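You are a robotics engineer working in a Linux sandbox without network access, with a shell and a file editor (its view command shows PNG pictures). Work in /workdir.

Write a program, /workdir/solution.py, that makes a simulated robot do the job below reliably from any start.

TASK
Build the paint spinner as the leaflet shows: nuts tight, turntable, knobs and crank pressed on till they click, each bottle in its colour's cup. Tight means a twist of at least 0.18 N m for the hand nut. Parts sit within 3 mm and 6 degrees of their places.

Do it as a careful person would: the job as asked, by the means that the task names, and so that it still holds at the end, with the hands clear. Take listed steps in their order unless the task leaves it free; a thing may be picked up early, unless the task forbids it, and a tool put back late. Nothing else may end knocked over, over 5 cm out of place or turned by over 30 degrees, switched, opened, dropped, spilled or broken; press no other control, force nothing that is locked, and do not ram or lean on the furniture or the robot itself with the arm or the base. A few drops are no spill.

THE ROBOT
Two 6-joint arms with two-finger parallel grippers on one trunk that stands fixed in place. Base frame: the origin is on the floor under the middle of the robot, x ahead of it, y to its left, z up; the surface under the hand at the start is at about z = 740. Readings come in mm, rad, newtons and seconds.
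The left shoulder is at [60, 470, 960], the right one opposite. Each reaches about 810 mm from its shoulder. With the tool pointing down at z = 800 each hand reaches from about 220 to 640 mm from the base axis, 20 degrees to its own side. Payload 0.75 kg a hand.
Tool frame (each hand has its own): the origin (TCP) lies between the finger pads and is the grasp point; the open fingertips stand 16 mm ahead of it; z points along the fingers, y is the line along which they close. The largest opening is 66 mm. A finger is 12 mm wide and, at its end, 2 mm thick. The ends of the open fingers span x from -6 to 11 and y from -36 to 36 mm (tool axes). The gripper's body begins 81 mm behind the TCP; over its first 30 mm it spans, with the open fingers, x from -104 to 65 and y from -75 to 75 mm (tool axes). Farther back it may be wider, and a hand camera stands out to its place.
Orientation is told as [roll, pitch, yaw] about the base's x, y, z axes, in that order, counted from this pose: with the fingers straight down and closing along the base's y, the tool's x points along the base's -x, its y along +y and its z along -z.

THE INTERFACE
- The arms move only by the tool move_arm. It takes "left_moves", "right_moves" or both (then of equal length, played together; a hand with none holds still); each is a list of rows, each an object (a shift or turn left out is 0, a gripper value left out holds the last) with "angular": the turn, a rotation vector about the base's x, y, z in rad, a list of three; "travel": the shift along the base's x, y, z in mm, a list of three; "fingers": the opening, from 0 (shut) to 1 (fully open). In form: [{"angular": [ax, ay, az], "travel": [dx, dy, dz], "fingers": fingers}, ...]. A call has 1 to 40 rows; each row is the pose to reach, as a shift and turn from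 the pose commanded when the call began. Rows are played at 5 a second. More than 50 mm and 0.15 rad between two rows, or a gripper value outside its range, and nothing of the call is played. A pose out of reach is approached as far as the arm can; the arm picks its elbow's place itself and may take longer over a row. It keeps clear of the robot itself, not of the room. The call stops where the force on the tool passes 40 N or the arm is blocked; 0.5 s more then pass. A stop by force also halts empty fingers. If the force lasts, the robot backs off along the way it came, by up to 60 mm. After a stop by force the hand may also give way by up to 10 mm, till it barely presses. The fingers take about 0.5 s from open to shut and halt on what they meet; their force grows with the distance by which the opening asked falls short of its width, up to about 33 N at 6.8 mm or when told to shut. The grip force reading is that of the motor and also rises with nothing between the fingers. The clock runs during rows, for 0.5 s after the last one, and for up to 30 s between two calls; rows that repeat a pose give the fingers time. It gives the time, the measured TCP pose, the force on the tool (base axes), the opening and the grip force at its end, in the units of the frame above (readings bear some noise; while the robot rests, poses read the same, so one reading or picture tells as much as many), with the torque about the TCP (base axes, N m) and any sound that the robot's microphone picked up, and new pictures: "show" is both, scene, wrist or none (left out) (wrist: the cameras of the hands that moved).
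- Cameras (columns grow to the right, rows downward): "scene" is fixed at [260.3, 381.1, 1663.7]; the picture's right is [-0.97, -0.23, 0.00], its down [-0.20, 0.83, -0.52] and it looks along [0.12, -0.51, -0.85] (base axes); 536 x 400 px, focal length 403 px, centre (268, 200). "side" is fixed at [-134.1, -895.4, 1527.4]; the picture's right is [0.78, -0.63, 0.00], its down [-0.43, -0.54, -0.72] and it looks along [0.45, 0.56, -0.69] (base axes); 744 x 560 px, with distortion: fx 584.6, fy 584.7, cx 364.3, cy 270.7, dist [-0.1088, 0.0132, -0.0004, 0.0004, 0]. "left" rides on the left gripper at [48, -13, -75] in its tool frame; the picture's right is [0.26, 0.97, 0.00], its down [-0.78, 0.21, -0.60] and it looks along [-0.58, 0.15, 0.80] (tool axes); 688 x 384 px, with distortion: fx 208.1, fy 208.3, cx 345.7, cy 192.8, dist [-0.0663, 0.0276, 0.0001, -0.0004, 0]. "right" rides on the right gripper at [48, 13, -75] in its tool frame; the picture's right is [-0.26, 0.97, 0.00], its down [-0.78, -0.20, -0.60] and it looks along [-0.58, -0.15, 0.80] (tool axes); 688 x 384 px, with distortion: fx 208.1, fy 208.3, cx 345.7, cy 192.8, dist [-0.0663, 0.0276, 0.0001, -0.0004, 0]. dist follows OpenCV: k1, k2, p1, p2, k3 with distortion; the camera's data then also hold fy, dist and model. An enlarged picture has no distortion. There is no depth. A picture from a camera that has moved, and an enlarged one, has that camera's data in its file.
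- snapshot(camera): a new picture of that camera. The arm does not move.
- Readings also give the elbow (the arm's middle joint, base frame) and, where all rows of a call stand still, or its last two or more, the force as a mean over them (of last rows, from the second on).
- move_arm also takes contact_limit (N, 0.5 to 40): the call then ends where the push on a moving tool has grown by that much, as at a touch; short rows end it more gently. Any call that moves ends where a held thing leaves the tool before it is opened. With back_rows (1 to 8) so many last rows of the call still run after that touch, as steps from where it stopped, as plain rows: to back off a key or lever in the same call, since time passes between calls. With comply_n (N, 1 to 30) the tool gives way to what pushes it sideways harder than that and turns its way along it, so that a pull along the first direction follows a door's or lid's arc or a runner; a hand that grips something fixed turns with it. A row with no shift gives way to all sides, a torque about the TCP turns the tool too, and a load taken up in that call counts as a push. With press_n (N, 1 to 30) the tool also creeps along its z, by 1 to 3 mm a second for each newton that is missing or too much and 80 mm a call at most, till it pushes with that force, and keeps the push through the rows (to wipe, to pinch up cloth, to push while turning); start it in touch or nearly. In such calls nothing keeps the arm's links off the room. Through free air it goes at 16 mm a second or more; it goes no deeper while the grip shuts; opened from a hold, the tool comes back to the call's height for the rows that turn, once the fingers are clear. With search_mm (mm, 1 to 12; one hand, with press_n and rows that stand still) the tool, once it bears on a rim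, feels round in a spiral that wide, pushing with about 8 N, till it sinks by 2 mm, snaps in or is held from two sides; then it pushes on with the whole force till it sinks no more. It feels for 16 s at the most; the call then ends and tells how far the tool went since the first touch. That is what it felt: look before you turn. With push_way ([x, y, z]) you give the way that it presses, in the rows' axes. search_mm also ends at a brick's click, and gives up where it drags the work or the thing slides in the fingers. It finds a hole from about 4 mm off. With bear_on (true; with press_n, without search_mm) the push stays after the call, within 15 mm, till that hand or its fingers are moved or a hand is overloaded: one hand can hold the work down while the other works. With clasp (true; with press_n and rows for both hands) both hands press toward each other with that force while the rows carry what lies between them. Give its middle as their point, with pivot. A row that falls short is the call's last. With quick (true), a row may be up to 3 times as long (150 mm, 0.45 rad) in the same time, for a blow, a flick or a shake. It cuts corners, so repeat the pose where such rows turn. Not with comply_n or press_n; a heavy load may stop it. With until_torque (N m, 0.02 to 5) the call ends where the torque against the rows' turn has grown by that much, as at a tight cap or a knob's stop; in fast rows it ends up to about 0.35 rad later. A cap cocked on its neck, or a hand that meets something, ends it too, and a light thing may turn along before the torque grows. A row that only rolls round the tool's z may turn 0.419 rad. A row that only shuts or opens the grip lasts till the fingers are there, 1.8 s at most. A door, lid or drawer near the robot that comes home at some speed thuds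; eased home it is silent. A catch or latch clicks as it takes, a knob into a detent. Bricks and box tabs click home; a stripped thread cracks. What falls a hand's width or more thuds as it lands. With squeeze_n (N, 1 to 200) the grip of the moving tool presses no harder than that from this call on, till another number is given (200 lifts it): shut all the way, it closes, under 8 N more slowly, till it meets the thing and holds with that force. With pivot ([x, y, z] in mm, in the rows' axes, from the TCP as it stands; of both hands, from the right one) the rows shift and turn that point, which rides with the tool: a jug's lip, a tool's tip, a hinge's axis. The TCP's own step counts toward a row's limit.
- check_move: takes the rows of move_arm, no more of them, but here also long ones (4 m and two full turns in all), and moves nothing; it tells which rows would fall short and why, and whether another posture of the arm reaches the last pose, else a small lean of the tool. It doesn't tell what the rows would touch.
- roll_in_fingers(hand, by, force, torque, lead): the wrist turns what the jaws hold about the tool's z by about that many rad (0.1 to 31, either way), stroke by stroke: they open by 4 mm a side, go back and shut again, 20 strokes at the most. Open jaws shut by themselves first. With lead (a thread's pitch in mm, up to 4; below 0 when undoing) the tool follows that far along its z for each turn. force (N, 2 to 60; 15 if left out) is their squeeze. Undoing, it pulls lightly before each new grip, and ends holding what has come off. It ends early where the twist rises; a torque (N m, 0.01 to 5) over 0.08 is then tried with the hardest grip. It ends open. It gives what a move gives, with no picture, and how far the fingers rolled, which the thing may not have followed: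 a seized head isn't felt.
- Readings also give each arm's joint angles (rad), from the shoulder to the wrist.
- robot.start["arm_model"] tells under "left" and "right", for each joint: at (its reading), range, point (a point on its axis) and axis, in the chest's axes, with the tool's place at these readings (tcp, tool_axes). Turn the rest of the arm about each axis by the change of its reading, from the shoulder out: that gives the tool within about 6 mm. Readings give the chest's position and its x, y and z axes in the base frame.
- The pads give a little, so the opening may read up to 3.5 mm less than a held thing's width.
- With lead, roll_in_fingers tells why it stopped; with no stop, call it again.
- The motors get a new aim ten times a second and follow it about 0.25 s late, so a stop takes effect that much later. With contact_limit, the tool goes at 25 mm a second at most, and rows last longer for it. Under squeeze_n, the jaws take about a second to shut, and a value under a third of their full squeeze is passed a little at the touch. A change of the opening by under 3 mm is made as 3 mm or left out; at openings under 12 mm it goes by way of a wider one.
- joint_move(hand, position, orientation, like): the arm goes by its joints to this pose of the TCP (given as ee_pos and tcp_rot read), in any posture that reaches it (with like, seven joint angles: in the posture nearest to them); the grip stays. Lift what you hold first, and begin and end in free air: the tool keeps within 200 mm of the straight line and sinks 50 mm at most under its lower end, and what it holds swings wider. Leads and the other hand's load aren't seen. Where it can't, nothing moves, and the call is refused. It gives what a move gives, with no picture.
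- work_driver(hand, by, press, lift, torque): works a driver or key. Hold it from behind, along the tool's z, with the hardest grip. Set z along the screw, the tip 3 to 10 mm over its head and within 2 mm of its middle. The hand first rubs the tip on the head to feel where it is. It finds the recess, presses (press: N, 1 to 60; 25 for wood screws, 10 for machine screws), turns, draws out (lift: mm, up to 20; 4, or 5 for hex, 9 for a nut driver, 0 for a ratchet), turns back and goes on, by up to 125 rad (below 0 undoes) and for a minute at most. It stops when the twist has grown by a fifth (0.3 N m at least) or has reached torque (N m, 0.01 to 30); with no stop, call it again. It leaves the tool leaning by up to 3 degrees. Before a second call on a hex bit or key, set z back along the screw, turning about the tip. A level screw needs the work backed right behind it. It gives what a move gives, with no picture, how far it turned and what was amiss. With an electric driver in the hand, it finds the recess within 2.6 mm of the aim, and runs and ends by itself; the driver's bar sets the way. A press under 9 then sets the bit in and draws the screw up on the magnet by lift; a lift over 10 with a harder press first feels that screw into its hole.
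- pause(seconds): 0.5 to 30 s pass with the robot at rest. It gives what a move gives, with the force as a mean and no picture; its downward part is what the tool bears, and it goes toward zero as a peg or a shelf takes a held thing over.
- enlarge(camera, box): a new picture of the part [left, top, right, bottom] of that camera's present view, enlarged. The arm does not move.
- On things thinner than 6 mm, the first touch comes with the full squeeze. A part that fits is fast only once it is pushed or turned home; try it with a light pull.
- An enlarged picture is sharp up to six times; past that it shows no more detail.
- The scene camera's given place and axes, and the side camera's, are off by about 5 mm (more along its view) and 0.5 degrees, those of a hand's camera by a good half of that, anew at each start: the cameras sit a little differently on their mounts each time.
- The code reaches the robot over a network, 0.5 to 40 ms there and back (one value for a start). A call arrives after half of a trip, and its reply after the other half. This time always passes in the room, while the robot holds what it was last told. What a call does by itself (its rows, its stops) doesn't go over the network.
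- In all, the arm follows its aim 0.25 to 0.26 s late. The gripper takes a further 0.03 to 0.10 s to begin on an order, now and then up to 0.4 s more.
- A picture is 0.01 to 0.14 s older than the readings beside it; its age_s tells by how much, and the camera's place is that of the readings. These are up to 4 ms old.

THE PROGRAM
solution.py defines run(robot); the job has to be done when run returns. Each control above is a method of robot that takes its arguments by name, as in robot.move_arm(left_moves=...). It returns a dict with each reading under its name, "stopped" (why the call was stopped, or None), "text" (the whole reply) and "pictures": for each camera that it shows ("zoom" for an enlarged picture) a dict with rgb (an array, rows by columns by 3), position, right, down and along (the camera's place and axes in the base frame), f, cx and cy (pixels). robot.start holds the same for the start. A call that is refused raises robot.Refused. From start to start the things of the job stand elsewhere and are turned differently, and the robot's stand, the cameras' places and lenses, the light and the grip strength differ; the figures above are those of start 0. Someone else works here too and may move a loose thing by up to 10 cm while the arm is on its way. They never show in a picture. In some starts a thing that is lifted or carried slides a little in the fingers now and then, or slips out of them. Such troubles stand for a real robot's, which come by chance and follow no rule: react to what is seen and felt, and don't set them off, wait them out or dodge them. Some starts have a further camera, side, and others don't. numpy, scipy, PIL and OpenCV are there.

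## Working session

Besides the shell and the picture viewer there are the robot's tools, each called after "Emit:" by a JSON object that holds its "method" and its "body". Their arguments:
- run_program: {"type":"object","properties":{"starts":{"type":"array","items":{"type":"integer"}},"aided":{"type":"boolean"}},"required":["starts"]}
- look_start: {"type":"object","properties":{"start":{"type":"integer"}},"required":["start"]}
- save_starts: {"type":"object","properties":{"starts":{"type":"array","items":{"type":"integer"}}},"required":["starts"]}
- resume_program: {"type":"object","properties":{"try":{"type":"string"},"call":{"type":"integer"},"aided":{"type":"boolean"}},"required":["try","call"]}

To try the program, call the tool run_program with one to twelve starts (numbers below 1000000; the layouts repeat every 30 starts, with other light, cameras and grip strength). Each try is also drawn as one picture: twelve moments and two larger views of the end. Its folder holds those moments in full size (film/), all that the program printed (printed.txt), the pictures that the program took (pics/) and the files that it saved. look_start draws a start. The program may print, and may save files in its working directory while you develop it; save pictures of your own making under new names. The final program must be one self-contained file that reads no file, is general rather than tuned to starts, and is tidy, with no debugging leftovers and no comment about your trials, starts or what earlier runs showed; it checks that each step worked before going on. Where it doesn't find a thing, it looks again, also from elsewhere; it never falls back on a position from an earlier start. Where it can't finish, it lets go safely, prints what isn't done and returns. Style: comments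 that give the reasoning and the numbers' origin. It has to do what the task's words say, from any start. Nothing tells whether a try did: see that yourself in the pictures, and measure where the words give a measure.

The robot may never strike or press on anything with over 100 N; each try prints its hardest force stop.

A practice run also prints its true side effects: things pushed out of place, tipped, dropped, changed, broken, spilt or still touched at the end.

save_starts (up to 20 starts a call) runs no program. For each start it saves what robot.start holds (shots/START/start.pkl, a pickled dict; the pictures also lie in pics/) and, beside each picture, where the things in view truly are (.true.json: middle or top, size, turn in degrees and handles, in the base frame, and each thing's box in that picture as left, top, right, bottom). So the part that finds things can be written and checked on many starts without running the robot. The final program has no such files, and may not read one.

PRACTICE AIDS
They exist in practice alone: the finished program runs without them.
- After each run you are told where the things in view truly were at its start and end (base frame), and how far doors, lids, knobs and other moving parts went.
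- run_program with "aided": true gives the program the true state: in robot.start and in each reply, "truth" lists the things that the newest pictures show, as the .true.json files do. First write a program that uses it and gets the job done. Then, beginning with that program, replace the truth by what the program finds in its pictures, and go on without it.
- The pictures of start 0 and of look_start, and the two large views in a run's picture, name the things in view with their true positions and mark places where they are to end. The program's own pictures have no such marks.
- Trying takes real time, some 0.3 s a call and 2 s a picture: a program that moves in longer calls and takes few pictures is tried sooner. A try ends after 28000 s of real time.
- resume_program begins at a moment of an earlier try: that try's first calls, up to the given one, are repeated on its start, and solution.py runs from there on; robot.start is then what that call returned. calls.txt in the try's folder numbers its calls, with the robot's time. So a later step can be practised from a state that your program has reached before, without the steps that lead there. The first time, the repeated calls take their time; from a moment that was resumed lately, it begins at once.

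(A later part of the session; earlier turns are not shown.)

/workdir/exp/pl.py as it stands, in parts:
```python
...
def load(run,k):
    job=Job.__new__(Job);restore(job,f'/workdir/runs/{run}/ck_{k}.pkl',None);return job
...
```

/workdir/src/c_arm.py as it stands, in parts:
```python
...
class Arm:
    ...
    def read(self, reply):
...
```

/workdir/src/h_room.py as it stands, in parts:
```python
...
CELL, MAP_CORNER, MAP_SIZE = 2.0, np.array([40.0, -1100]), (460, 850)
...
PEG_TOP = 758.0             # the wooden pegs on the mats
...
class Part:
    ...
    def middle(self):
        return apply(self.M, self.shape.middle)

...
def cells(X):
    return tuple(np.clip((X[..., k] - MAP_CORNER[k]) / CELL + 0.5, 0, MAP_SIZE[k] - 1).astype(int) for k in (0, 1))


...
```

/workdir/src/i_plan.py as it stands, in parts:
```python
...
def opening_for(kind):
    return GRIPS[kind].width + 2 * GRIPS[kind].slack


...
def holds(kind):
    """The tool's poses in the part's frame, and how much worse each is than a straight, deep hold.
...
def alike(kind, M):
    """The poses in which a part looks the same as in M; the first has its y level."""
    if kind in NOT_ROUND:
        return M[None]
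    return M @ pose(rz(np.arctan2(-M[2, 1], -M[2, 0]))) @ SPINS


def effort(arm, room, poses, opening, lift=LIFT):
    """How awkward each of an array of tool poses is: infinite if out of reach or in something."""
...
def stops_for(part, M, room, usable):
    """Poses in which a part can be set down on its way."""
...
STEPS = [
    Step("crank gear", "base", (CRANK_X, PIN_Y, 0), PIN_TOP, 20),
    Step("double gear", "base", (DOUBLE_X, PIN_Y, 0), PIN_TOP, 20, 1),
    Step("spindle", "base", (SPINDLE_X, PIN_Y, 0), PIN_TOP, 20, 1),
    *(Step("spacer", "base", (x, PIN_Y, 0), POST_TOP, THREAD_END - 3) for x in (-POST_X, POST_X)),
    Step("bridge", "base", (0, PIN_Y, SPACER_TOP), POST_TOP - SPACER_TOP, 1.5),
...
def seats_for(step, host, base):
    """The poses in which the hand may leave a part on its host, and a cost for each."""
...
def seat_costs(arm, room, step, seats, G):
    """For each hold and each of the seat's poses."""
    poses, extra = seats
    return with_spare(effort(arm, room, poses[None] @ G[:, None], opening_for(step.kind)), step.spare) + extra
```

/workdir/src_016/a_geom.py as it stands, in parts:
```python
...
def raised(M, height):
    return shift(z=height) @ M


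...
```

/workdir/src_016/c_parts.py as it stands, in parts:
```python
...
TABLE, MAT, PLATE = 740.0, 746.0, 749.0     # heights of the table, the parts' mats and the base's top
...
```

```bash
cd /workdir; cat exp/lg.sh; cat exp/vw.py; exp/lg.sh 017_start52 1016 1400 200 70
```

```text
#!/bin/bash
# lg.sh run from to [width]
awk -v a=$2 -v b=$3 '($1+0>=a && $1+0<=b) || ($1=="#" && $2>=a && $2<=b)' /workdir/runs/$1/log.txt | sed -E 's/ +/ /g; s/\[ /\[/g; s/ \]/\]/g; s/\. / /g; s/\.\]/]/g; s/ [0-9]+s / /; s/stopped in row//; s/the commanded pose.*one//' | cut -c1-${4:-170} | head -${5:-70}
__name__='x';exec(open('/workdir/exp/pl.py').read())
import re,glob,json,gzip
def view_of(run,n,job,L):
    name,k,o=L[n-1];assert name=='enlarge',name
    f=sorted(glob.glob(f'/workdir/runs/{run}/pics/*zoom.json'),key=lambda f:int(f.split('/')[-1].split('_')[0]))[sum(x[0]=='enlarge' for x in L[:n])-1];pic=json.load(open(f));pic['rgb']=cv2.imread(f[:-5]+'.png')[:,:,::-1]
    arm=getattr(job,k['camera']);arm.width=[x for x in L[:n] if x[0]=='move_arm'][-1][2][arm.side+'_grip_width']
    arm.q=inverse(arm.side,camera_pose(pic)@inv(arm.told_mount));return View(pic,arm)
def seen(kind,where,runs):
    for run in runs:
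        job=load(run,0);L=pickle.load(open(f'/workdir/runs/{run}/log.pkl','rb'))
        for l in open(f'/workdir/runs/{run}/log.txt'):
            m=re.match(r'# (\d+) \S+ see (.*%s) (%s) (\S+) .* at \[(.*)\] tilt (\S+)'%(kind,where),l)
            if m and float(m[6])<4: yield run,int(m[1]),m[2],m[3],float(m[4]),view_of(run,int(m[1]),job,L),shift(*map(float,m[5].split()))
# 1016 seen on seat 0.97 [-0.95 0.68 0.42] [-0.27 -0.34 0.1] [0.97 0.92 0.92 0.31 0.12 0.11]
# 1016 CHECKPOINT 11
1017 l travel<look_from_above r2 [1.5 0.5 34.5] p[495.1 31.2 893.2] F[0 -1 -2] M[-0.03 -0.04 0.04] w9.2 g0 
1018 l swing_to<travel r12 [-138.4 164.3 -23.1] p[361.1 195.5 895.6] F[4 -4 -2] M[0.06 0.08 0] w65.5 g0 
1019 l travel<look_from_above r3 [-1.1 1.8 -55.3] p[361.1 195.2 855.1] F[-1 -0 2] M[0.05 0.08 0.01] w65.5 g0 
# 1020 see knob inspect 0.96 d [-0.03 0.54 -0.03] [-0.95 -0.47 0.55] at [358.75 174.36 744.85] tilt 0.23
# 1020 plan knob 1.29 left 0.06 30.00 [6.43 -1.28 22.86] None
1021 l swing_to<travel r11 [6.2 -24.7 4.1] p[365.5 174.2 855.6] F[-4 3 0] M[-0.04 -0.13 0.03] w38.5 g0 
1022 l travel<grasp r3 [-2 1.6 -55.7] p[365.6 174.5 803.5] F[0 0 2] M[0.05 0.1 0.02] w38.5 g0 
# 1023 see knob grasp 0.98 d [-0.06 -0.02 -0.21] [-1.2 1.17 -0.86] at [357.49 175.58 744.07] tilt 0.13
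1024 l approach<grasp r1 [-2.5 -1 -4.6] p[363.4 175.1 797.6] F[-0 0 0] M[0.07 0.08 -0.01] w38.5 g0 
1025 l approach<grasp r5 [4.3 -3.5 -6.3] p[364.4 173 789.8] F[-3 3 2] M[0.03 0.06 -0.01] w38.5 g0 
1026 l approach<grasp r1 [4.1 -0.3 26] p[363.6 175.2 795.2] F[-0 -0 -2] M[-0.01 -0.09 0.03] w38.5 g0 
1027 l approach<grasp r4 [-6.5 2.3 -24.2] p[365.1 174 791] F[1 -1 1] M[0.07 0.09 -0.02] w38.5 g0 
1028 l grasp<take r7 [2.8 -2.5 -21.8] p[365.7 172.7 769.2] F[-3 2 2] M[0.01 0.04 -0.01] w38.5 g0 
1029 l grasp<take r3 [-5.8 4.6 -4.5] p[362.6 174.5 766.7] F[1 -1 1] M[0.02 0.13 -0.02] w38.5 g0 
1030 l fingers<grasp r1 [0 0 0] p[362.5 174.5 766.7] F[-0 0 2] M[-0.05 -0.1 0.01] w24.5 g34 {'squeeze_n': 30} 
1031 l take<fetch r5 [4.7 -3.8 24.1] p[361.5 175.3 771.4] F[4 -3 -3] M[-0.05 -0.12 0.03] w24.5 g33 
1032 l take<fetch r3 [-0.8 0.3 22.1] p[361 175.3 792.9] F[3 -2 -3] M[-0.03 -0.1 0.01] w24.5 g34 
# 1033 see knob check_load 0.99 d [0.02 0.06 0] [-0.05 -0.15 0.5] at [355.49 176.3 770.87] tilt 0.35
1034 l travel<bring_over r6 [-0.7 1.1 110.8] p[363 174.6 901.3] F[0 0 -2] M[-0.06 -0.08 0] w24.5 g33 
1035 l swing_to<travel r20 [65.7 -168.7 8.1] p[429.2 3.2 901.4] F[4 -4 0] M[0.07 0.06 -0.06] w24.0 g34 
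# 1037 see base see_host 0.94 d [0.03 -0.3 -0.31] [-0.38 0.44 0.82]
# 1037 see turntable see_rider 0.24 d [0 0 0] [0 0 0] at [489.89 -36.67 802.81] tilt 0.07
# 1038 see knob check_load 0.89 d [0.04 -0.02 -0] [-0.2 0.94 0.13] at [430.56 -1.36 879.54] tilt 0.48
1039 l swing_to<travel r8 [61.2 -33.9 -16.5] p[487.8 -33.2 906.2] F[-6 6 -1] M[-0.04 -0.03 0.02] w23.8 g33 
1040 l travel<bring_over r3 [-0.2 1 -45.9] p[488 -31.9 862.4] F[-3 2 1] M[0.04 0.1 -0.01] w23.8 g33 
# 1041 see knob check_load 0.91 d [-0.4 -0.05 -0] [-0.08 0.19 -1.1] at [489.44 -35.96 839.35] tilt 0.30
1042 l approach<bring_over r6 [1.1 -1.1 -12.8] p[490.2 -34.3 851.7] F[0 -1 1] M[0.06 0.03 -0.02] w23.8 g33 
1043 l approach<bring_over r1 [2.4 -2 41.4] p[488 -32.5 854.4] F[1 -1 -2] M[-0.03 -0.02 0.07] w23.8 g33 
1044 l approach<bring_over r4 [-4.3 2 -38.5] p[490 -31.8 850.6] F[-0 -0 1] M[0.11 0.06 -0.04] w23.8 g33 
1045 l approach<bring_over r1 [2.1 -5 42.8] p[488.2 -33.7 858.3] F[1 -0 -2] M[-0.05 -0.05 0] w23.8 g32 
1046 l approach<bring_over r5 [0.1 6.8 -42.7] p[490.2 -31.9 851.6] F[0 -1 1] M[0.06 0.05 -0.03] w23.8 g33 
# 1046 over [1.32 1.13 20.23] [-0.02 -0.57 -0.17]
1047 l sink<work_in r5 [-1 -4.8 -1.7] p[489.4 -33.2 848.8] F[-5 5 1] M[0.1 0.04 -0.04] w23.8 g33 
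1048 l sink<work_in r5 [1.6 2.2 -7.3] p[489.7 -34.3 846.4] F[-4 4 3] M[0.05 0.09 -0.04] w23.8 g33 
1049 l sink<work_in r5 [-2.5 3.7 -12] p[489.9 -34.4 846.1] F[-4 4 11] M[0.05 0.01 0.02] w23.8 g33 
# 1049 sunk 14.67 [1.01 -1.44]
1050 l feel_round<work_in r3 [0 0 0] p[488 -33 841.7] F[-2 2 10] M[-0.05 -0.04 0.06] w23.8 g33 {'press_n': 8, 'search_mm': 3}  3 (left hand): it sank and bears again, or is held from two sides; the co
# 1050 searched 10.28
1051 l feel_round<work_in r3 [0 0 0] p[490.6 -39.2 836.2] F[-2 2 7] M[0.11 0.04 -0.04] w23.8 g33 {'press_n': 8, 'search_mm': 3}  3 (left hand): it sank and bears again, or is held from two sides; the 
# 1051 searched 4.81
# 1052 see knob check_load 0.85 d [28.13 7.68 -0.12] [-1.69 5.87 5.9] at [490.19 -37.53 819.24] tilt 27.89
# 1052 insert: has tipped in the fingers
1053 l comes_free<insert r6 [2.5 -2.2 37.9] p[490.8 -39.2 848.8] F[0 -0 -3] M[-0.04 -0.08 0.02] w23.8 g33 
# 1053 mishap has tipped in the fingers
1054 l back_off<recover r6 [-1.1 0.8 20] p[491 -38.7 870.7] F[1 -1 -2] M[-0.06 -0.06 -0.01] w23.8 g33 
# 1055 see knob check_load 0.94 d [0.01 -0.01 -0.01] [0.02 0.01 0.01] at [490.45 -37.31 853.64] tilt 27.70
1056 l travel<look_from_above r9 [-25 22.9 154.2] p[476.5 -22.9 1030.2] F[3 -2 -1] M[-0.1 -0.04 0.01] w23.8 g33 
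1057 l swing_to<travel r26 [-84.8 89.5 -8.8] p[390.1 69.1 1036] F[4 -4 0] M[0 0 0] w23.8 g33 
# 1058 see base find_base_again 0.88 d [0.23 0.26 0.37] [0.97 0.56 0.4]
# 1058 mishap sits badly in the hand
# 1059 see knob check_load 0.99 d [0 0 0.01] [-0.03 0.02 0.04] at [400.05 57.36 1028.21] tilt 84.92
# 1059 mishap has no place to be put down
# 1060 see knob check_load 0.98 d [-0.01 -0.01 0.01] [0.01 -0.01 -0] at [400.06 57.35 1028.21] tilt 84.94
1061 l travel<look_from_above r1 [0.6 -0.6 0.2] p[390.1 69.2 1036] F[3 -1 -0] M[-0.09 0 0.01] w23.8 g33 
1062 l swing_to<travel r4 [5.2 -2.2 -12.2] p[391.4 69.1 1039.7] F[-3 4 -1] M[-0.04 -0.1 0.01] w23.8 g33 
# 1063 see base find_base_again 0.88 d [-0.09 0.03 -0.01] [-0.04 -0.33 0.02]
# 1063 mishap sits badly in the hand
# 1064 see knob check_load 0.99 d [-0 -0 -0.01] [0.01 -0.01 -0.01] at [401.06 57.24 1032.15] tilt 85.11
# 1064 mishap has no place to be put down
# 1065 see knob check_load 0.98 d [-0 -0 -0] [0.01 -0.01 -0] at [401.06 57.23 1032.15] tilt 85.11
1066 l swing_to<travel r4 [0 -0.1 1.6] p[391.1 69.3 1042.4] F[-3 4 -2] M[-0.04 -0.08 0.02] w23.8 g33 
1067 l travel<look_from_above r1 [0.4 -0.9 -1.1] p[392.2 67.7 1043.2] F[-1 1 0] M[0.08 0.04 -0.02] w23.8 g33 
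# 1068 see base find_base_again 0.89 d [0.04 -0.03 0.06] [-0.05 0.06 -0.26]
# 1068 mishap sits badly in the hand
# 1069 see knob check_load 0.98 d [0 0 0] [0.02 -0.02 -0.02] at [401.74 55.74 1035.53] tilt 85.45
# 1069 mishap has no place to be put down
# 1070 see knob check_load 0.98 d [0.01 0 -0.01] [-0 0 -0] at [401.74 55.74 1035.53] tilt 85.44
1071 l swing_to<travel r4 [-0.3 1.6 -0.2] p[391.1 69.4 1041] F[-3 3 -1] M[-0.04 -0.03 0.03] w23.8 g33 
```

```bash
cd /workdir; exp/lg.sh 017_start40 890 1300 200 50; cat exp/e7.py; cat runs/017_start40/printed.txt | tail -5
```

```text
890 r wrench<tighten r2 [-0 0 -0] p[368.9 -135.6 810.9] F[-1 -0 3] M[-0.23 -0.01 0.34] w24.2 g33 
891 r wrench<tighten r2 [-0 0 -0] p[368.9 -135.6 810.9] F[1 0 9] M[-0.16 0.07 0.35] w24.2 g33 
892 r wrench<tighten r2 [-0 0 -0] p[368.9 -135.6 810.9] F[0 1 8] M[-0.15 -0.04 0.3] w24.2 g33 
893 r wrench<tighten r2 [-0 0 -0] p[368.9 -135.6 810.9] F[0 -1 5] M[-0.08 -0.07 0.36] w24.2 g33 
# 893 wrench 0.19 [0 0 0 0.19 0.28 0.21 0.32 0.24 0.29 0.3 0.32 0.3 0.33 0.34 0.27 0.33 0.38 0.26 0.34 0.35 0.3 0.36]
894 r tighten<<lambda> r2 [-2.3 2.2 0] p[368.9 -135.7 810.9] F[0 -0 6] M[0.03 -0.07 -0.09] w24.2 g33 
895 r fingers<tighten r1 [0 0 0] p[366.3 -135.3 809.1] F[-1 -1 2] M[0.05 -0.05 0.01] w37.2 g0 
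896 r tighten<<lambda> r6 [4.6 4.8 44.1] p[365.5 -135.2 833.1] F[-0 -1 -3] M[0.07 -0.08 -0.01] w37.2 g0 
# 897 see base tighten 0.92 d [0.13 0.03 -0.11] [-0.32 -0.08 -0.49]
# 897 CHECKPOINT 8
898 r travel<park r14 [-4.7 -6.2 255.6] p[365.8 -135.3 1105.7] F[-5 -5 -5] M[0.02 -0.04 -0.01] w37.2 g0 
899 r swing_to<travel r17 [-106.6 -446 -0.9] p[264.2 -579.8 1106.7] F[2 -1 2] M[0.03 0.04 0] w37.2 g0 
900 l swing_to<travel r16 [304.6 -322.1 -17.9] p[572 265.8 1078.3] F[-6 2 -4] M[-0.02 -0.06 0.05] w65.8 g0 
901 l travel<look_from_above r10 [32.1 -13 -190] p[602.5 253.3 893.6] F[1 -1 2] M[0.05 0.11 0.02] w65.8 g0 
# 902 see guard inspect 0.99 d [-0.03 0.08 0] [-1.15 -0.49 -3.66] at [621.85 226.13 738.13] tilt 0.17
# 902 mishap is out of reach
903 l travel<park r12 [-41.1 16.4 213.6] p[569.4 266.5 1081.5] F[3 -1 -1] M[-0.01 -0.09 0.01] w65.8 g0 
904 l swing_to<travel r16 [-298.8 316.5 -1.8] p[261.7 581.9 1106.9] F[2 0 2] M[-0.02 0.09 0.01] w65.8 g0 
905 r swing_to<travel r14 [161.9 341.3 1.7] p[420.4 -241.5 1107.4] F[-4 -3 -3] M[-0.04 0.02 -0.02] w66.0 g0 
906 r travel<look_from_above r2 [-5.2 -3.7 -19.2] p[420 -241.1 1079.8] F[4 2 3] M[0.01 0.1 0.05] w66.0 g0 
# 907 see base find_base_again 0.93 d [-0.43 0.12 0.07] [0.21 -0.35 -1.39]
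908 r travel<park r2 [4.4 2.8 15.1] p[418.8 -241.3 1102.5] F[-5 -2 -4] M[0.02 -0.09 0.01] w66.0 g0 
909 r swing_to<travel r13 [-161.6 -340.2 2.6] p[264.3 -581.2 1107.8] F[3 -1 3] M[-0.08 -0.09 -0.01] w66.0 g0 
910 l swing_to<travel r16 [302.1 -323.1 -15.8] p[566.6 263.9 1086.6] F[-1 -0 0] M[0.05 0.09 -0.02] w65.8 g0 
911 l travel<look_from_above r10 [32.8 -13.2 -196] p[597.5 248.3 892.9] F[2 -1 2] M[0.03 0.13 0] w65.8 g0 
# 912 see guard inspect 0.98 d [0.01 -0.04 -0] [0.16 -0.11 0.1] at [622.01 226.02 738.23] tilt 0.13
# 912 mishap is out of reach
913 l travel<park r12 [-37.7 15.5 216.5] p[567.4 261.9 1087.1] F[5 -2 1] M[-0.02 -0.12 -0.01] w65.8 g0 
914 l swing_to<travel r16 [-296.1 322.1 -7.6] p[263.1 583 1103.8] F[2 1 3] M[0.03 -0.02 0.01] w65.8 g0 
915 r swing_to<travel r14 [163.5 340.9 3] p[422 -241.7 1109.1] F[-5 -2 -4] M[0 -0.09 -0.02] w66.0 g0 
916 r travel<look_from_above r2 [-5.1 -3.7 -21.7] p[421.2 -241.2 1078.3] F[5 3 3] M[-0.1 0.01 0] w66.0 g0 
# 917 see base find_base_again 0.92 d [-0.01 0.07 0.02] [-0.67 0.16 -0.6]
918 r travel<park r2 [4.3 2.8 16.5] p[420 -241.6 1102.7] F[-4 -2 -3] M[0.05 -0.03 0.01] w66.0 g0 
919 r swing_to<travel r13 [-162.7 -340 2.4] p[263.9 -580.4 1107.7] F[2 -2 2] M[-0.01 -0.01 -0.03] w66.0 g0 
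920 l swing_to<travel r16 [303.4 -323.9 -17.9] p[569.2 263.3 1080.2] F[-4 1 -1] M[0.04 0.01 -0.04] w65.8 g0 
921 l travel<look_from_above r10 [31.6 -12.8 -193.7] p[598.9 249.6 890.6] F[1 -0 1] M[0.05 0.09 -0.01] w65.8 g0 
# 922 see guard inspect 0.99 d [-0 -0.07 -0] [0.08 -0.13 1.04] at [622.1 225.88 739.27] tilt 0.05
# 922 mishap is out of reach
923 l travel<park r12 [-39.6 16.1 217.4] p[567.6 263.9 1084.8] F[7 -3 2] M[-0.01 -0.13 0.04] w65.8 g0 
924 l swing_to<travel r16 [-296.3 320.4 -5.1] p[262.1 582.7 1104.8] F[2 1 3] M[-0.07 0.07 -0.02] w65.8 g0 
925 r swing_to<travel r14 [162.9 341 2.8] p[420.4 -242 1108.3] F[-4 -2 -3] M[-0.04 0.02 0.03] w66.0 g0 
926 r travel<look_from_above r2 [-5.1 -3.8 -22.2] p[419.8 -241.1 1078.3] F[4 3 3] M[0.01 0.09 -0.03] w66.0 g0 
# 927 see base find_base_again 0.92 d [0.03 -0.02 0.02] [0.25 0.15 0.65]
928 r travel<park r2 [4.4 2.8 16.6] p[419.6 -241.4 1102.3] F[-5 -2 -3] M[0.06 -0.06 -0.01] w66.0 g0 
929 r swing_to<travel r13 [-161.9 -340.7 2.8] p[264.5 -581.7 1108.4] F[4 -1 3] M[0.01 0.01 -0.02] w66.0 g0 
930 l swing_to<travel r16 [303.5 -322.7 -17.3] p[567.8 264.2 1081] F[-7 4 -3] M[-0.01 -0.06 -0.01] w65.8 g0 
931 l travel<look_from_above r10 [31.7 -14 -193.3] p[597.6 250.5 892] F[2 -1 2] M[0.06 0.11 0.01] w65.8 g0 
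# 932 see guard inspect 0.98 d [0.05 0.05 -0] [-0.07 0.27 -0.2] at [622.03 226.15 739.07] tilt 0.12
# 932 mishap is out of reach
933 l travel<park r12 [-38.5 15.8 216.6] p[568.9 263.3 1085.7] F[5 -2 2] M[-0.02 -0.08 0.01] w65.8 g0 
def run(robot):
    robot=Rec(robot);robot.job=job=Job(robot)
    job.survey();job.fitted['base']=job.base
    for p in job.parts: note('found',p.kind,p.middle,np.degrees(tilt_of(p.M)))
    print('parts',len(job.parts),'t',ST['t'])
    drive(robot,job)
parts 17 t 151.7
guard Failure('the guard: is out of reach')
```

```bash
cd /workdir; cat src/c_arm.py src/h_room.py
```

```text
# ---------------------------------------------------------------------------------------------
# The arms: geometry (from robot.start["arm_model"]) and motion against the joints' friction.
# ---------------------------------------------------------------------------------------------

SHOULDER = {"right": np.array([60.0, -470, 960]), "left": np.array([60.0, 470, 960])}
UPPER_ARM, FOREARM, HAND = np.array([59.55, 0, 300.0]), 300.0, 199.7
DOWN = np.diag([-1.0, 1, -1])                                   # the tool's axes at roll = pitch = yaw = 0
WRIST_TO_TOOL = np.array([[0, 0, 1.0], [0, 1, 0], [-1, 0, 0]])
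# The joint ranges, less a margin; the elbow and the wrist's pitch also stay off their straight
# positions, where small moves of the tool need large moves of the joints.
JOINT_LOW = np.array([-2.9, -1.7, 0.46, -2.6, 0.2, -2.88])
JOINT_HIGH = np.array([2.9, 1.215, 2.95, 2.6, 2.1, 2.88])
STRETCH = 601.6                         # from shoulder to wrist, with the elbow just past that margin
WIDE_OPEN = 66.0
TOUCH = 5.0                             # N: on the way down through free air the force reads under 4
STIFFNESS = np.array([43, 265, 227, 78, 37, 10.4])      # N m a rad; fits the force of a push on the table
LEAST_TURN = np.array([0.5, 1, 1, 2, 2, 2]) / 1000     # smaller turns are lost in the readings' noise


def links(side, q):
    """The elbow, the wrist and the tool's pose at these joint angles."""
    A = rz(q[0]) @ ry(q[1])
    B = A @ ry(q[2] - np.pi / 2)
    W = B @ rx(q[3]) @ ry(q[4]) @ rx(q[5])
    elbow = SHOULDER[side] + A @ UPPER_ARM
    wrist = elbow + B[:, 0] * FOREARM
    return elbow, wrist, pose(W @ WRIST_TO_TOOL, wrist + W[:, 0] * HAND)


def forward(side, q):
    return links(side, q)[2]


def inverse(side, M, stretch=605.8):
    """Joint angles, elbow up, for one tool pose or a stack of them; pulled in if it is too far."""
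    w = M[..., :3, 3] - M[..., :3, 2] * HAND - SHOULDER[side]
    upper, bend = np.linalg.norm(UPPER_ARM), np.arctan2(UPPER_ARM[0], UPPER_ARM[2])
    d = np.minimum(np.linalg.norm(w, axis=-1), stretch)
    q0 = np.arctan2(w[..., 1], w[..., 0])
    q1 = (np.arctan2(np.hypot(w[..., 0], w[..., 1]), w[..., 2]) - bend
          - np.arccos(np.clip((upper ** 2 + d ** 2 - FOREARM ** 2) / (2 * upper * d), -1, 1)))
    q2 = np.pi + bend - np.arccos(np.clip((upper ** 2 + FOREARM ** 2 - d ** 2) / (2 * upper * FOREARM), -1, 1))
    B = Rotation.from_euler("ZY", np.stack([q0, q1 + q2 - np.pi / 2], -1)).as_matrix()
    W = np.swapaxes(B, -1, -2) @ M[..., :3, :3] @ WRIST_TO_TOOL.T
    return np.stack([q0, q1, q2, np.arctan2(W[..., 1, 0], -W[..., 2, 0]), np.arccos(np.clip(W[..., 0, 0], -1, 1)),
                     np.arctan2(W[..., 0, 1], W[..., 0, 2])], -1)


def jacobian(side, q):
    """The tool's turn and shift (base axes) for each rad of each joint."""
    elbow, wrist, M = links(side, q)
    A = rz(q[0])
    B = A @ ry(q[1] + q[2] - np.pi / 2)
    axes = np.array([UPWARD, A[:, 1], A[:, 1], B[:, 0], (B @ rx(q[3]))[:, 1], M[:3, 2]])
    points = np.array([SHOULDER[side], SHOULDER[side], elbow, wrist, wrist, wrist])
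    return np.r_[axes.T, np.cross(axes, M[:3, 3] - points).T]


def hand_axes(yaw, lean=0.0):
    """Fingers down, closing level; a positive lean points them outward along the yaw."""
    return rz(yaw) @ ry(-lean) @ DOWN


def between(A, B, share):
    return pose(rot(rotvec(B[:3, :3] @ A[:3, :3].T) * share) @ A[:3, :3], A[:3, 3] + (B[:3, 3] - A[:3, 3]) * share)


def gap(A, B):
    return np.linalg.norm(A[:3, 3] - B[:3, 3]), np.linalg.norm(rotvec(A[:3, :3] @ B[:3, :3].T))


def lag(side, q):
    """How far each joint's command has to lead it in a slow move: a share for the arm's weight
    and one against the way it turns, for friction. Both were measured over the work space."""
    _, wrist, M = links(side, q)
    outward = rz(q[0])[:, 0]
    reach = (wrist + 100 * M[:3, 2] - SHOULDER[side]) @ outward
    weight = np.array([0, -0.0485 * reach, -6, 1, -1 - 5 * M[:3, 2] @ outward, 0])
    friction = np.array([2, 9 + 0.0205 * reach, 7, 1.5, 3.5, 2])
    return weight / 1000, friction / 1000


class Mishap(Exception):
    """A move that went wrong, after which the step can be tried again."""


class Arm:
    """Moves an arm by its joints, with their lag added to every command."""

    def __init__(self, robot, side):
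        self.robot, self.side = robot, side
        self.offset = np.zeros(6)               # true joint angles less their readings
        self.squeeze = self.load = None
        self.clicks = 0                         # how many have been heard while this arm moved
        self.read(robot.start)
        self.command = self.q.copy()
        self.lens = robot.start["pictures"][side]
        self.told_mount = inv(self.tool) @ camera_pose(self.lens)
        self.mount, self.mount_doubt = self.told_mount.copy(), 5.0
        self.balance, self.woods = np.full(3, 1 / 255, np.float32), []

    def read(self, reply):
        self.reply = reply
        R = Rotation.from_euler("xyz", reply[self.side + "_tcp_rot"]).as_matrix() @ DOWN
        self.q = inverse(self.side, pose(R, reply[self.side + "_ee_pos"]))
        self.width = reply[self.side + "_grip_width"]
        self.force = np.array(reply.get(self.side + "_mean force", reply[self.side + "_force"]))
        self.moment = np.array(reply[self.side + "_moment"])
        self.clicks += any(sound in reply.get("heard", "") for sound in ("snap", "click"))

    @property
    def tool(self):
        return forward(self.side, self.q + self.offset)

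    M = tool                                    # as the carrier of a part

    def joints_for(self, M):
        return inverse(self.side, M, STRETCH) - self.offset

    def send(self, commands, opening=None, **options):
        """Plays joint commands as rows, split where a step is longer than a row may be. Returns
        False at a stop that the options asked for; any other stop is a mishap."""
        steps, last = [], self.command
        for command in commands:
            far, turn = gap(forward(self.side, last), forward(self.side, command))
            count = int(max(far / 46, turn / 0.14)) + 1
            steps += [last + (command - last) * (k + 1) / count for k in range(count)]
            last = command
        for k in range(0, len(steps), 40):
            start, rows = forward(self.side, self.command), []
            for command in steps[k:k + 40]:
                d = difference(forward(self.side, command), start)
                rows.append({"angular": d[:3].tolist(), "travel": d[3:].tolist()})
                if opening is not None:
                    rows[-1]["fingers"] = float(np.clip(opening / WIDE_OPEN, 0, 1))
            self.read(self.robot.move_arm(**{self.side + "_moves": rows}, **options))
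            if self.reply["stopped"]:               # the robot then holds its pose, against most of the arm's weight
                self.command = self.q + 0.75 * lag(self.side, self.q)[0]
                if not options or "left the tool" in self.reply["stopped"]:
                    raise Mishap(self.reply["stopped"])
                return False
            self.command = command
        return True

    def follow(self, path, opening=None, learn=True, **options):
        """Plays joint angles, one set for each row. The robot doesn't report its command, so
        after a free move it is taken to lead each joint that has turned by just that joint's lag."""
        commands, last, lead, way = [], self.q, self.command - self.q, np.zeros(6)
        for q in path:
            moving = abs(q - last) > LEAST_TURN
            way, last = np.where(moving, np.sign(q - last), way), np.where(moving, q, last)
            weight, friction = lag(self.side, last)
            lead = np.where(way != 0, weight + way * friction, lead)
            commands.append(last + lead)
        done = self.send(commands, opening, **options)
        if done and learn and self.force[2] < TOUCH:
            self.command = np.where(way != 0, self.q + lead, self.command)
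        return done

    def line(self, goal, step):
        """Joint angles along a straight line to a tool pose, in rows of this many mm."""
        start = self.tool
        far, turn = gap(start, goal)
        count = int(max(far, turn * 300) / step) + 1
        return [self.joints_for(between(start, goal, (k + 1) / count)) for k in range(count)]

    def move(self, goal, step=8.0, opening=None, **options):
        """A straight move; after a slow one, two more rows let the joints come to rest."""
        path = self.line(goal, step)
        return self.follow(path + path[-1:] * (2 if step < 10 else 0), opening, **options)

    def approach(self, goal, back, within=0.8, tries=3):
        """Comes to a pose from the offset back, and does so again till it isn't beside it. The
        joints stick, so small corrections fail, but the same approach twice ends alike."""
        for k in range(tries):
            if k or gap(self.tool, goal)[0] > np.linalg.norm(back) + 3:
                self.move(moved(goal, np.r_[0, 0, 0, back]), 12)
            self.move(goal, 4)
            miss = difference(self.tool, goal)
            if np.linalg.norm(np.cross(miss[3:], unit(back))) < within and np.linalg.norm(miss[:3]) < within / 80:
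                break

    def swing_to(self, q, opening=None):
        """A fast move in free air, straight in the joints, with a soft start and end."""
        middle = forward(self.side, (self.q + q) / 2)
        far = gap(forward(self.side, self.q), middle)[0] + gap(middle, forward(self.side, q))[0]
        count = int(max(far / 40, abs(q - self.q).max() / 0.12)) + 1
        shares = np.r_[0.4, np.arange(1, count), count - 0.35, count - 0.1, count] / count
        return self.follow([self.q + (q - self.q) * s for s in np.sort(shares)], opening, learn=False)

    def fingers(self, opening, squeeze=None):
        options = {}
        if squeeze is not None and squeeze != self.squeeze:
            self.squeeze = options["squeeze_n"] = squeeze
        return self.send([self.command], opening, **options)

    def lost_load(self):
        return "left the tool" in self.reply["text"] or self.width < GRIPS[self.load.kind].width - 4

    def twist_about(self, X):
        """The torque on the tool about the upright line through X."""
        return (self.moment + np.cross(self.tool[:3, 3] - X, self.force) / 1000)[2]

    def lead_for(self, force=(0, 0, 0), twist=0.0):
        """How far the joints' commands have to lead for the tool to push and twist this hard."""
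        return jacobian(self.side, self.q).T @ np.r_[0, 0, twist, np.divide(force, 1000)] / STIFFNESS

    def push(self, force):
        """A step toward pushing straight down with this force. A command that simply lay deeper
        would push half as hard outward too, so each joint is led by its own share of the load."""
        sideways = self.force[:2] * ramp(np.linalg.norm(self.force[:2]), 2, 6)
        self.send([self.command + self.lead_for(np.r_[0.6 * sideways, np.clip(self.force[2] - force, -8, 12)])] * 3)

    def bear(self, force):
        """Pushes down with about this force on what the tool or its load stands on."""
        for _ in range(6):
            if abs(self.force[2] - force) > 1.5 + force / 10:
                self.push(force)

    def feel_round(self, width):
        """Has the robot search in a spiral for the hole under the load."""
        before, down = self.q, -forward(self.side, self.q)[:3, :3] @ self.tool[2, :3]
        if self.send([self.command] * 3, press_n=8, search_mm=width, push_way=down.tolist()):
            self.command = self.command + self.q - before

    def look(self, X=None, size=None):
        """An enlarged picture that is size mm high at the place X; else the camera's whole view."""
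        lens = self.lens
        whole = np.array(lens["rgb"].shape[1::-1], float)
        corner, span = np.zeros(2), whole
        if X is not None:
            x, y, z = apply(inv(self.tool @ self.mount), X)
            z = max(z, 20)
            span = whole * np.clip(size * lens["f"] / z / whole[1], 1 / 6, 1)
            bend = 1 + lens["dist"][0] * min((x * x + y * y) / z ** 2, 1)
            middle = np.array([x, y]) / z * bend * lens["f"] + (lens["cx"], lens["cy"])
            corner = np.clip(middle - span / 2, 0, whole - span)
        picture = self.robot.enlarge(camera=self.side, box=np.r_[corner, corner + span].tolist())["pictures"]["zoom"]
        self.q = inverse(self.side, camera_pose(picture) @ inv(self.told_mount))
        return View(picture, self)

    def viewpoint(self, X, distance, R):
        """The tool pose with these axes from which the camera sees X clear of the fingers."""
        return pose(R, X - R @ (CLEAR_SIGHT * distance + self.mount[:3, 3]))


CLEAR_SIGHT = unit([-0.24, 0, 1])       # in the tool's axes: between the picture's top and the fingers


# ---------------------------------------------------------------------------------------------
# A map of the table, and of how much room there is above it.
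# ---------------------------------------------------------------------------------------------

CELL, MAP_CORNER, MAP_SIZE = 2.0, np.array([40.0, -1100]), (460, 850)
MAP_PLACES = MAP_CORNER + np.stack(np.indices(MAP_SIZE), -1) * CELL
CHART_HEIGHT = 752.0        # every loose part has some of its colour at about this height
PEG_TOP = 758.0             # the wooden pegs on the mats
UNSEEN = 1000.0             # nothing on the table is higher than the leaflet, at 985
STAND, ARM_FOOT = (186, 610, 840), 100      # a front corner of the robot's stand; the radius of each arm's foot
LEVELS = np.r_[740:752:1, 752:790:2, 790:860:4, 860:1020:15].astype(float)


class Part:
    """A part whose pose rides with its carrier: a hand, the base or nothing."""

    def __init__(self, kind, M):
        self.kind, self.shape, self.carrier, self.local = kind, SHAPES[kind], None, M

    @property
    def M(self):
        return self.local if self.carrier is None else self.carrier.M @ self.local

    def put(self, M, carrier):
        self.carrier, self.local = carrier, M if carrier is None else inv(carrier.M) @ M

    @property
    def middle(self):
        return apply(self.M, self.shape.middle)

    @property
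    def points(self):
        return apply(self.M, self.shape.points)


def cells(X):
    return tuple(np.clip((X[..., k] - MAP_CORNER[k]) / CELL + 0.5, 0, MAP_SIZE[k] - 1).astype(int) for k in (0, 1))


def distance_to(mask):
    return np.minimum(cv2.distanceTransform((~mask).astype(np.uint8), cv2.DIST_L2, 5), 1e4) * CELL


def patch_areas(mask):
    """For each cell, the area of the patch that it belongs to."""
    _, labels, stats, _ = cv2.connectedComponentsWithStats(mask.astype(np.uint8))
    return stats[labels, cv2.CC_STAT_AREA] * CELL ** 2 * mask


def footprint(X):
    """The cells under the convex hull of these points."""
    hull = cv2.convexHull(np.stack(cells(X)[::-1], -1).astype(np.int32))
    return cv2.fillConvexPoly(np.zeros(MAP_SIZE, np.uint8), hull, 1) > 0


def map_to_picture(view, z):
    lens = np.array([[view.f, 0, view.centre[0]], [0, view.f, view.centre[1]], [0, 0, 1]])
    return lens @ view.pose[:3, :3].T @ np.c_[(0, CELL, 0), (CELL, 0, 0), np.r_[MAP_CORNER, z] - view.eye]


def laid_flat(view, image, z):
    """A view's image on the map's grid, as if all that it shows lay at this height."""
    return cv2.warpPerspective((image * (1 - view.hidden)).astype(np.float32), map_to_picture(view, z),
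                               MAP_SIZE[::-1], flags=cv2.INTER_LINEAR | cv2.WARP_INVERSE_MAP)


def colour_chart(views, colours):
    """For each colour, the share of the views that show it at each cell. Tall things that only
    look like parts, such as the leaflet's drawings, fall on other cells in each view."""
    seen, chart = 0, dict.fromkeys(colours, 0)
    for view in views:
        seen = seen + laid_flat(view, 1, CHART_HEIGHT)
        for colour in colours:
            chart[colour] = chart[colour] + laid_flat(view, view.colour(colour), CHART_HEIGHT)
        view.maps.clear()
    return {colour: total / np.maximum(seen, 2.5) for colour, total in chart.items()}


def height_map(views, chart, parts):
    """The heights of all but the parts. Nothing stands in the way of a ray that ends on bare
    table, on a mat or on a known part; two views have to agree on that."""
    steps = np.array([CHART_HEIGHT, 765, 780, 800, 825, 855, 900, 950])
    passes = np.zeros((len(steps),) + MAP_SIZE, np.float32)
    mats = patch_areas(chart["mat"] > 0.5) > 5000               # the leaflet has small patches of their grey
    near_mats = (distance_to(mats) < 25).astype(np.float32)
    for view in views:
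        mat = view.colour("mat") * cv2.warpPerspective(near_mats, map_to_picture(view, MAT), tuple(view.size))
        bare = (view.colour("wood") + mat > 0.4).astype(np.uint8)
        for part in parts:
            outline = cv2.convexHull(np.clip(view.project(part.points[::3]), -2e4, 2e4).astype(np.int32))
            cv2.polylines(cv2.fillConvexPoly(bare, outline, 1), [outline], True, 1, 7)
        specks = np.ones((int(9 * view.f / (view.eye[2] - TABLE)) | 1,) * 2)        # paint, print and borders
        bare = cv2.morphologyEx(cv2.morphologyEx(bare, cv2.MORPH_OPEN, np.ones((3, 3))), cv2.MORPH_CLOSE, specks)
        passes += np.maximum.accumulate([laid_flat(view, bare, z) for z in steps])
        view.maps.clear()
    heights = np.r_[steps, UNSEEN][(passes < 1.5).sum(0)].astype(np.float32)
    wood = patch_areas(chart["wood"] > 0.3)
    pegs = (wood > 0) & (wood < 1200) & ~np.any([footprint(part.points) for part in parts], axis=0)
    low = np.where(distance_to(mats) < distance_to(wood >= 1200) + CELL, np.where(pegs, PEG_TOP, MAT), TABLE)
    laid_out = np.concatenate([MAP_PLACES[mats]] + [part.points[::20, :2] for part in parts])
    across = np.linalg.eigh(np.cov(laid_out.T))[1][:, 0]
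    across *= np.sign(across[0])
    in_front = MAP_PLACES @ across < np.percentile(laid_out @ across, 20)       # the table's edge and the gap before it
    heights = np.where((heights == CHART_HEIGHT) | in_front | (distance_to(mats) < 12), low, heights).astype(np.float32)
    heights[(abs(MAP_PLACES) < STAND[:2]).all(-1)] = STAND[2]
    for shoulder in SHOULDER.values():
        cv2.circle(heights, [int(k) for k in cells(shoulder)[::-1]], int(ARM_FOOT / CELL), UNSEEN, -1)
    return heights


def with_margin(X, margin):
    return np.c_[X, np.broadcast_to(margin, len(X))]


@cache
def hand_points(opening):
    """Points on the hand, each with the margin that it needs: rows of x, y, z, margin."""
    fingers = np.concatenate(finger_points(opening, np.r_[16:-20:-3, -20:-71:-8]))
    body = [with_margin(box_points(low, high, spacing), spacing / 2)
            for (low, high), spacing in zip(HAND_BOXES, (14, 9, 18, 14, 18, 20))]
    return np.concatenate([with_margin(fingers, 1 + 0.05 * (TIP - fingers[:, 2]))] + body)


class Room:
    """Tells how far points are, sideways, from whatever is higher than they."""

    def __init__(self, heights, parts):
        self.heights = heights.copy()
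        for part in parts:
            X = part.points
            np.maximum.at(self.heights, cells(X), X[:, 2])
        self.field = np.zeros((len(LEVELS) + 1,) + MAP_SIZE, np.uint8)      # in quarters of a mm
        for k, level in enumerate(LEVELS):
            self.field[k + 1] = np.minimum(4 * distance_to(self.heights > level), 255)

    def clearance(self, poses, points):
        """The least room round the points, beyond their margins, at each of the poses."""
        X = points[:, :3] @ np.swapaxes(poses[:, :3, :3], 1, 2) + poses[:, None, :3, 3]
        level = np.searchsorted(LEVELS, X[..., 2] - points[:, 3] + 1)     # the fingertips may just touch the table
        return (self.field[(level, *cells(X))] / 4 - CELL / 2 - points[:, 3]).min(1)
```

```bash
cd /workdir; cat exp/pl.py; cat > exp/t9.py <<'EOF'
exec(open('/workdir/exp/vw.py').read())
job=load('017_start40',8)
step=STEPS[8];part=[p for p in job.parts if p.kind=='guard'][0]
print(part.M[:3,3],job.base.M[:3,3])
room=job.room(part);seats=seats_for(step,job.fitted['bridge'].M,job.base.M)
G,own=holds('guard')
M=raised(part.M,0)
for arm in job.arms:
    arrive=seat_costs(arm,room,step,seats,G).min(1)
    tools=alike('guard',M)[None]@G[:,None]
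    here=effort(arm,room,tools,opening_for('guard')).min(1)
    print(arm.side,'arrive',arrive.round(1),'\nleave',here.round(1))
stops=stops_for(part,M,room,job.usable)
for N in stops:
    print(N[:3,3],[[effort(arm,room,alike('guard',N)[None]@G[:,None],opening_for('guard')).min().round(1)] for arm in job.arms])
for p in job.parts:
    if p.carrier is None: print(p.kind,p.middle.round())
h=room.heights
img=np.zeros(MAP_SIZE+(3,),np.uint8)
img[h==TABLE]=(90,140,190);img[h==MAT]=(120,120,120);img[h==PEG_TOP]=(0,255,255);img[(h>MAT)&(h!=PEG_TOP)]=(0,0,200);img[h>=900]=(0,0,80)
img[~job.usable]//=2
for N in stops: cv2.circle(img,[int(k) for k in cells(N[:3,3])[::-1]],35,(0,255,0),1)
cv2.imwrite('v/a.jpg',cv2.resize(img[::-1,::-1],None,fx=1.4,fy=1.4))
EOF
rm -f v/a.jpg; python3 exp/t9.py
```

```text
import sys,os,pickle
os.chdir('/tmp');src=open('/workdir/solution.py').read();exec(src)
def load(run,k):
    job=Job.__new__(Job);restore(job,f'/workdir/runs/{run}/ck_{k}.pkl',None);return job
def why(arm,room,poses,opening):
    flat=poses.reshape(-1,4,4);q=arm.joints_for(flat);a=within_range(q);b=within_range(arm.joints_for(raised(flat,LIFT)))
    c=room.clearance(flat[a],hand_points(opening)) if a.any() else np.array([-99])
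    print(arm.side,len(flat),'range',a.sum(),'lift',(a&b).sum(),'clear max',c.max(),'n clear',(c>=0).sum())
    return q,a,c
if __name__=='__main__':
    s=pickle.load(open('/workdir/shots/0/start.pkl','rb'))['arm_model']['right']
    print([j['range'] for j in (s['joints'] if 'joints' in s else [])] or s.keys())
    for run,k,kind in(('015_start11',8,'guard'),('015_start7',11,'dish')):
        job=load(run,k);p=[p for p in job.parts if p.kind==kind][0];room=job.room(p);G,own=holds(kind)
        print(run,p.M[:3,3],np.degrees(tilt_of(p.M)),job.base.M[:3,3])
        step=[s for s in STEPS if s.kind==kind][0];seats=seats_for(step,job.fitted[step.host].M,job.base.M)
        for arm in job.arms:
            why(arm,room,alike(kind,p.M)[None]@G[:,None],opening_for(kind))
            print(' seat',end=' ');why(arm,room,seats[0][None]@G[:,None],opening_for(kind))
        h=room.heights;im=cv2.applyColorMap(np.clip((h-738)*2,0,255).astype(np.uint8),cv2.COLORMAP_TURBO);cv2.circle(im,[int(k) for k in cells(p.M[:3,3])[::-1]],int(p.shape.size/4),(255,255,255),1)
        cv2.imwrite(f'/tmp/{kind}.png',im[::-1,::-1][40:400,100:750])
    cv2.imwrite('/workdir/v/a.jpg',np.vstack([cv2.imread('/tmp/guard.png'),cv2.imread('/tmp/dish.png')]))
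[623.   226.62 741.8 ] [ 501.67 -169.48  748.9 ]
right arrive [0.1 0.  0.  0.  0.  0.  0.  0.  0.1 0.  0.  0.  0.  0.  0.  0. ] 
leave [inf inf inf inf inf inf inf inf inf inf inf inf inf inf inf inf]
left arrive [inf inf inf inf inf inf inf inf inf inf inf inf inf inf inf inf] 
leave [inf 0.2 0.2 0.3 0.2 0.2 0.2 0.2 inf 0.1 0.1 0.  0.  0.  0.  0. ]
[544. 212. 746.] [[np.float64(inf)], [np.float64(0.0)]]
[526. 164. 746.] [[np.float64(inf)], [np.float64(0.0)]]
[494. 218. 746.] [[np.float64(inf)], [np.float64(0.0)]]
[ 442. -408.  746.] [[np.float64(0.0)], [np.float64(inf)]]
[ 568. -406.  746.] [[np.float64(0.0)], [np.float64(inf)]]
[544. 212. 746.] [[np.float64(inf)], [np.float64(0.0)]]
[494. 218. 746.] [[np.float64(inf)], [np.float64(0.0)]]
guard [623. 227. 764.]
dish [331. 270. 749.]
turntable [586.  72. 750.]
knob [422. 119. 754.]
crank [ 372. -477.  750.]
blue bottle [ 519. -499.  782.]
red bottle [ 707. -436.  779.]
yellow bottle [ 794. -437.  781.]
grip [ 329. -558.  751.]
```

View /workdir/v/a.jpg

```text
The path /workdir/v/a.jpg does not exist. Please provide a valid path.
```

```bash
cd /workdir; sed -i "s#'v/a.jpg'#'/workdir/v/a.jpg'#" exp/t9.py; python3 exp/t9.py >/dev/null; ls runs/017_start40/ runs/017_start40/film | head -50
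```

```text
runs/017_start40/:
calls.txt
ck_0.pkl
ck_1.pkl
ck_10.pkl
ck_11.pkl
ck_12.pkl
ck_13.pkl
ck_14.pkl
ck_15.pkl
ck_16.pkl
ck_2.pkl
ck_3.pkl
ck_4.pkl
ck_5.pkl
ck_6.pkl
ck_7.pkl
ck_8.pkl
ck_9.pkl
film
film.png
log.pkl
log.txt
o0105_001_crank_gear.jpg
o0108_002_crank_gear.jpg
o0116_003_crank_gear.jpg
o0121_004_base.jpg
o0121_005_pin.jpg
o0122_006_crank_gear.jpg
o0126_007_crank_gear.jpg
o0136_008_seat_crank_gear.jpg
o0139_009_double_gear.jpg
o0142_010_double_gear.jpg
o0149_011_double_gear.jpg
o0153_012_base.jpg
o0153_013_pin.jpg
o0154_014_double_gear.jpg
o0155_015_crank_gear.jpg
o0159_016_double_gear.jpg
o0171_017_seat_double_gear.jpg
o0174_018_spindle.jpg
o0177_019_spindle.jpg
o0184_020_spindle.jpg
o0189_021_base.jpg
o0189_022_pin.jpg
o0190_023_spindle.jpg
o0191_024_double_gear.jpg
o0194_025_spindle.jpg
o0203_026_seat_spindle.jpg
o0208_027_spacer.jpg
```

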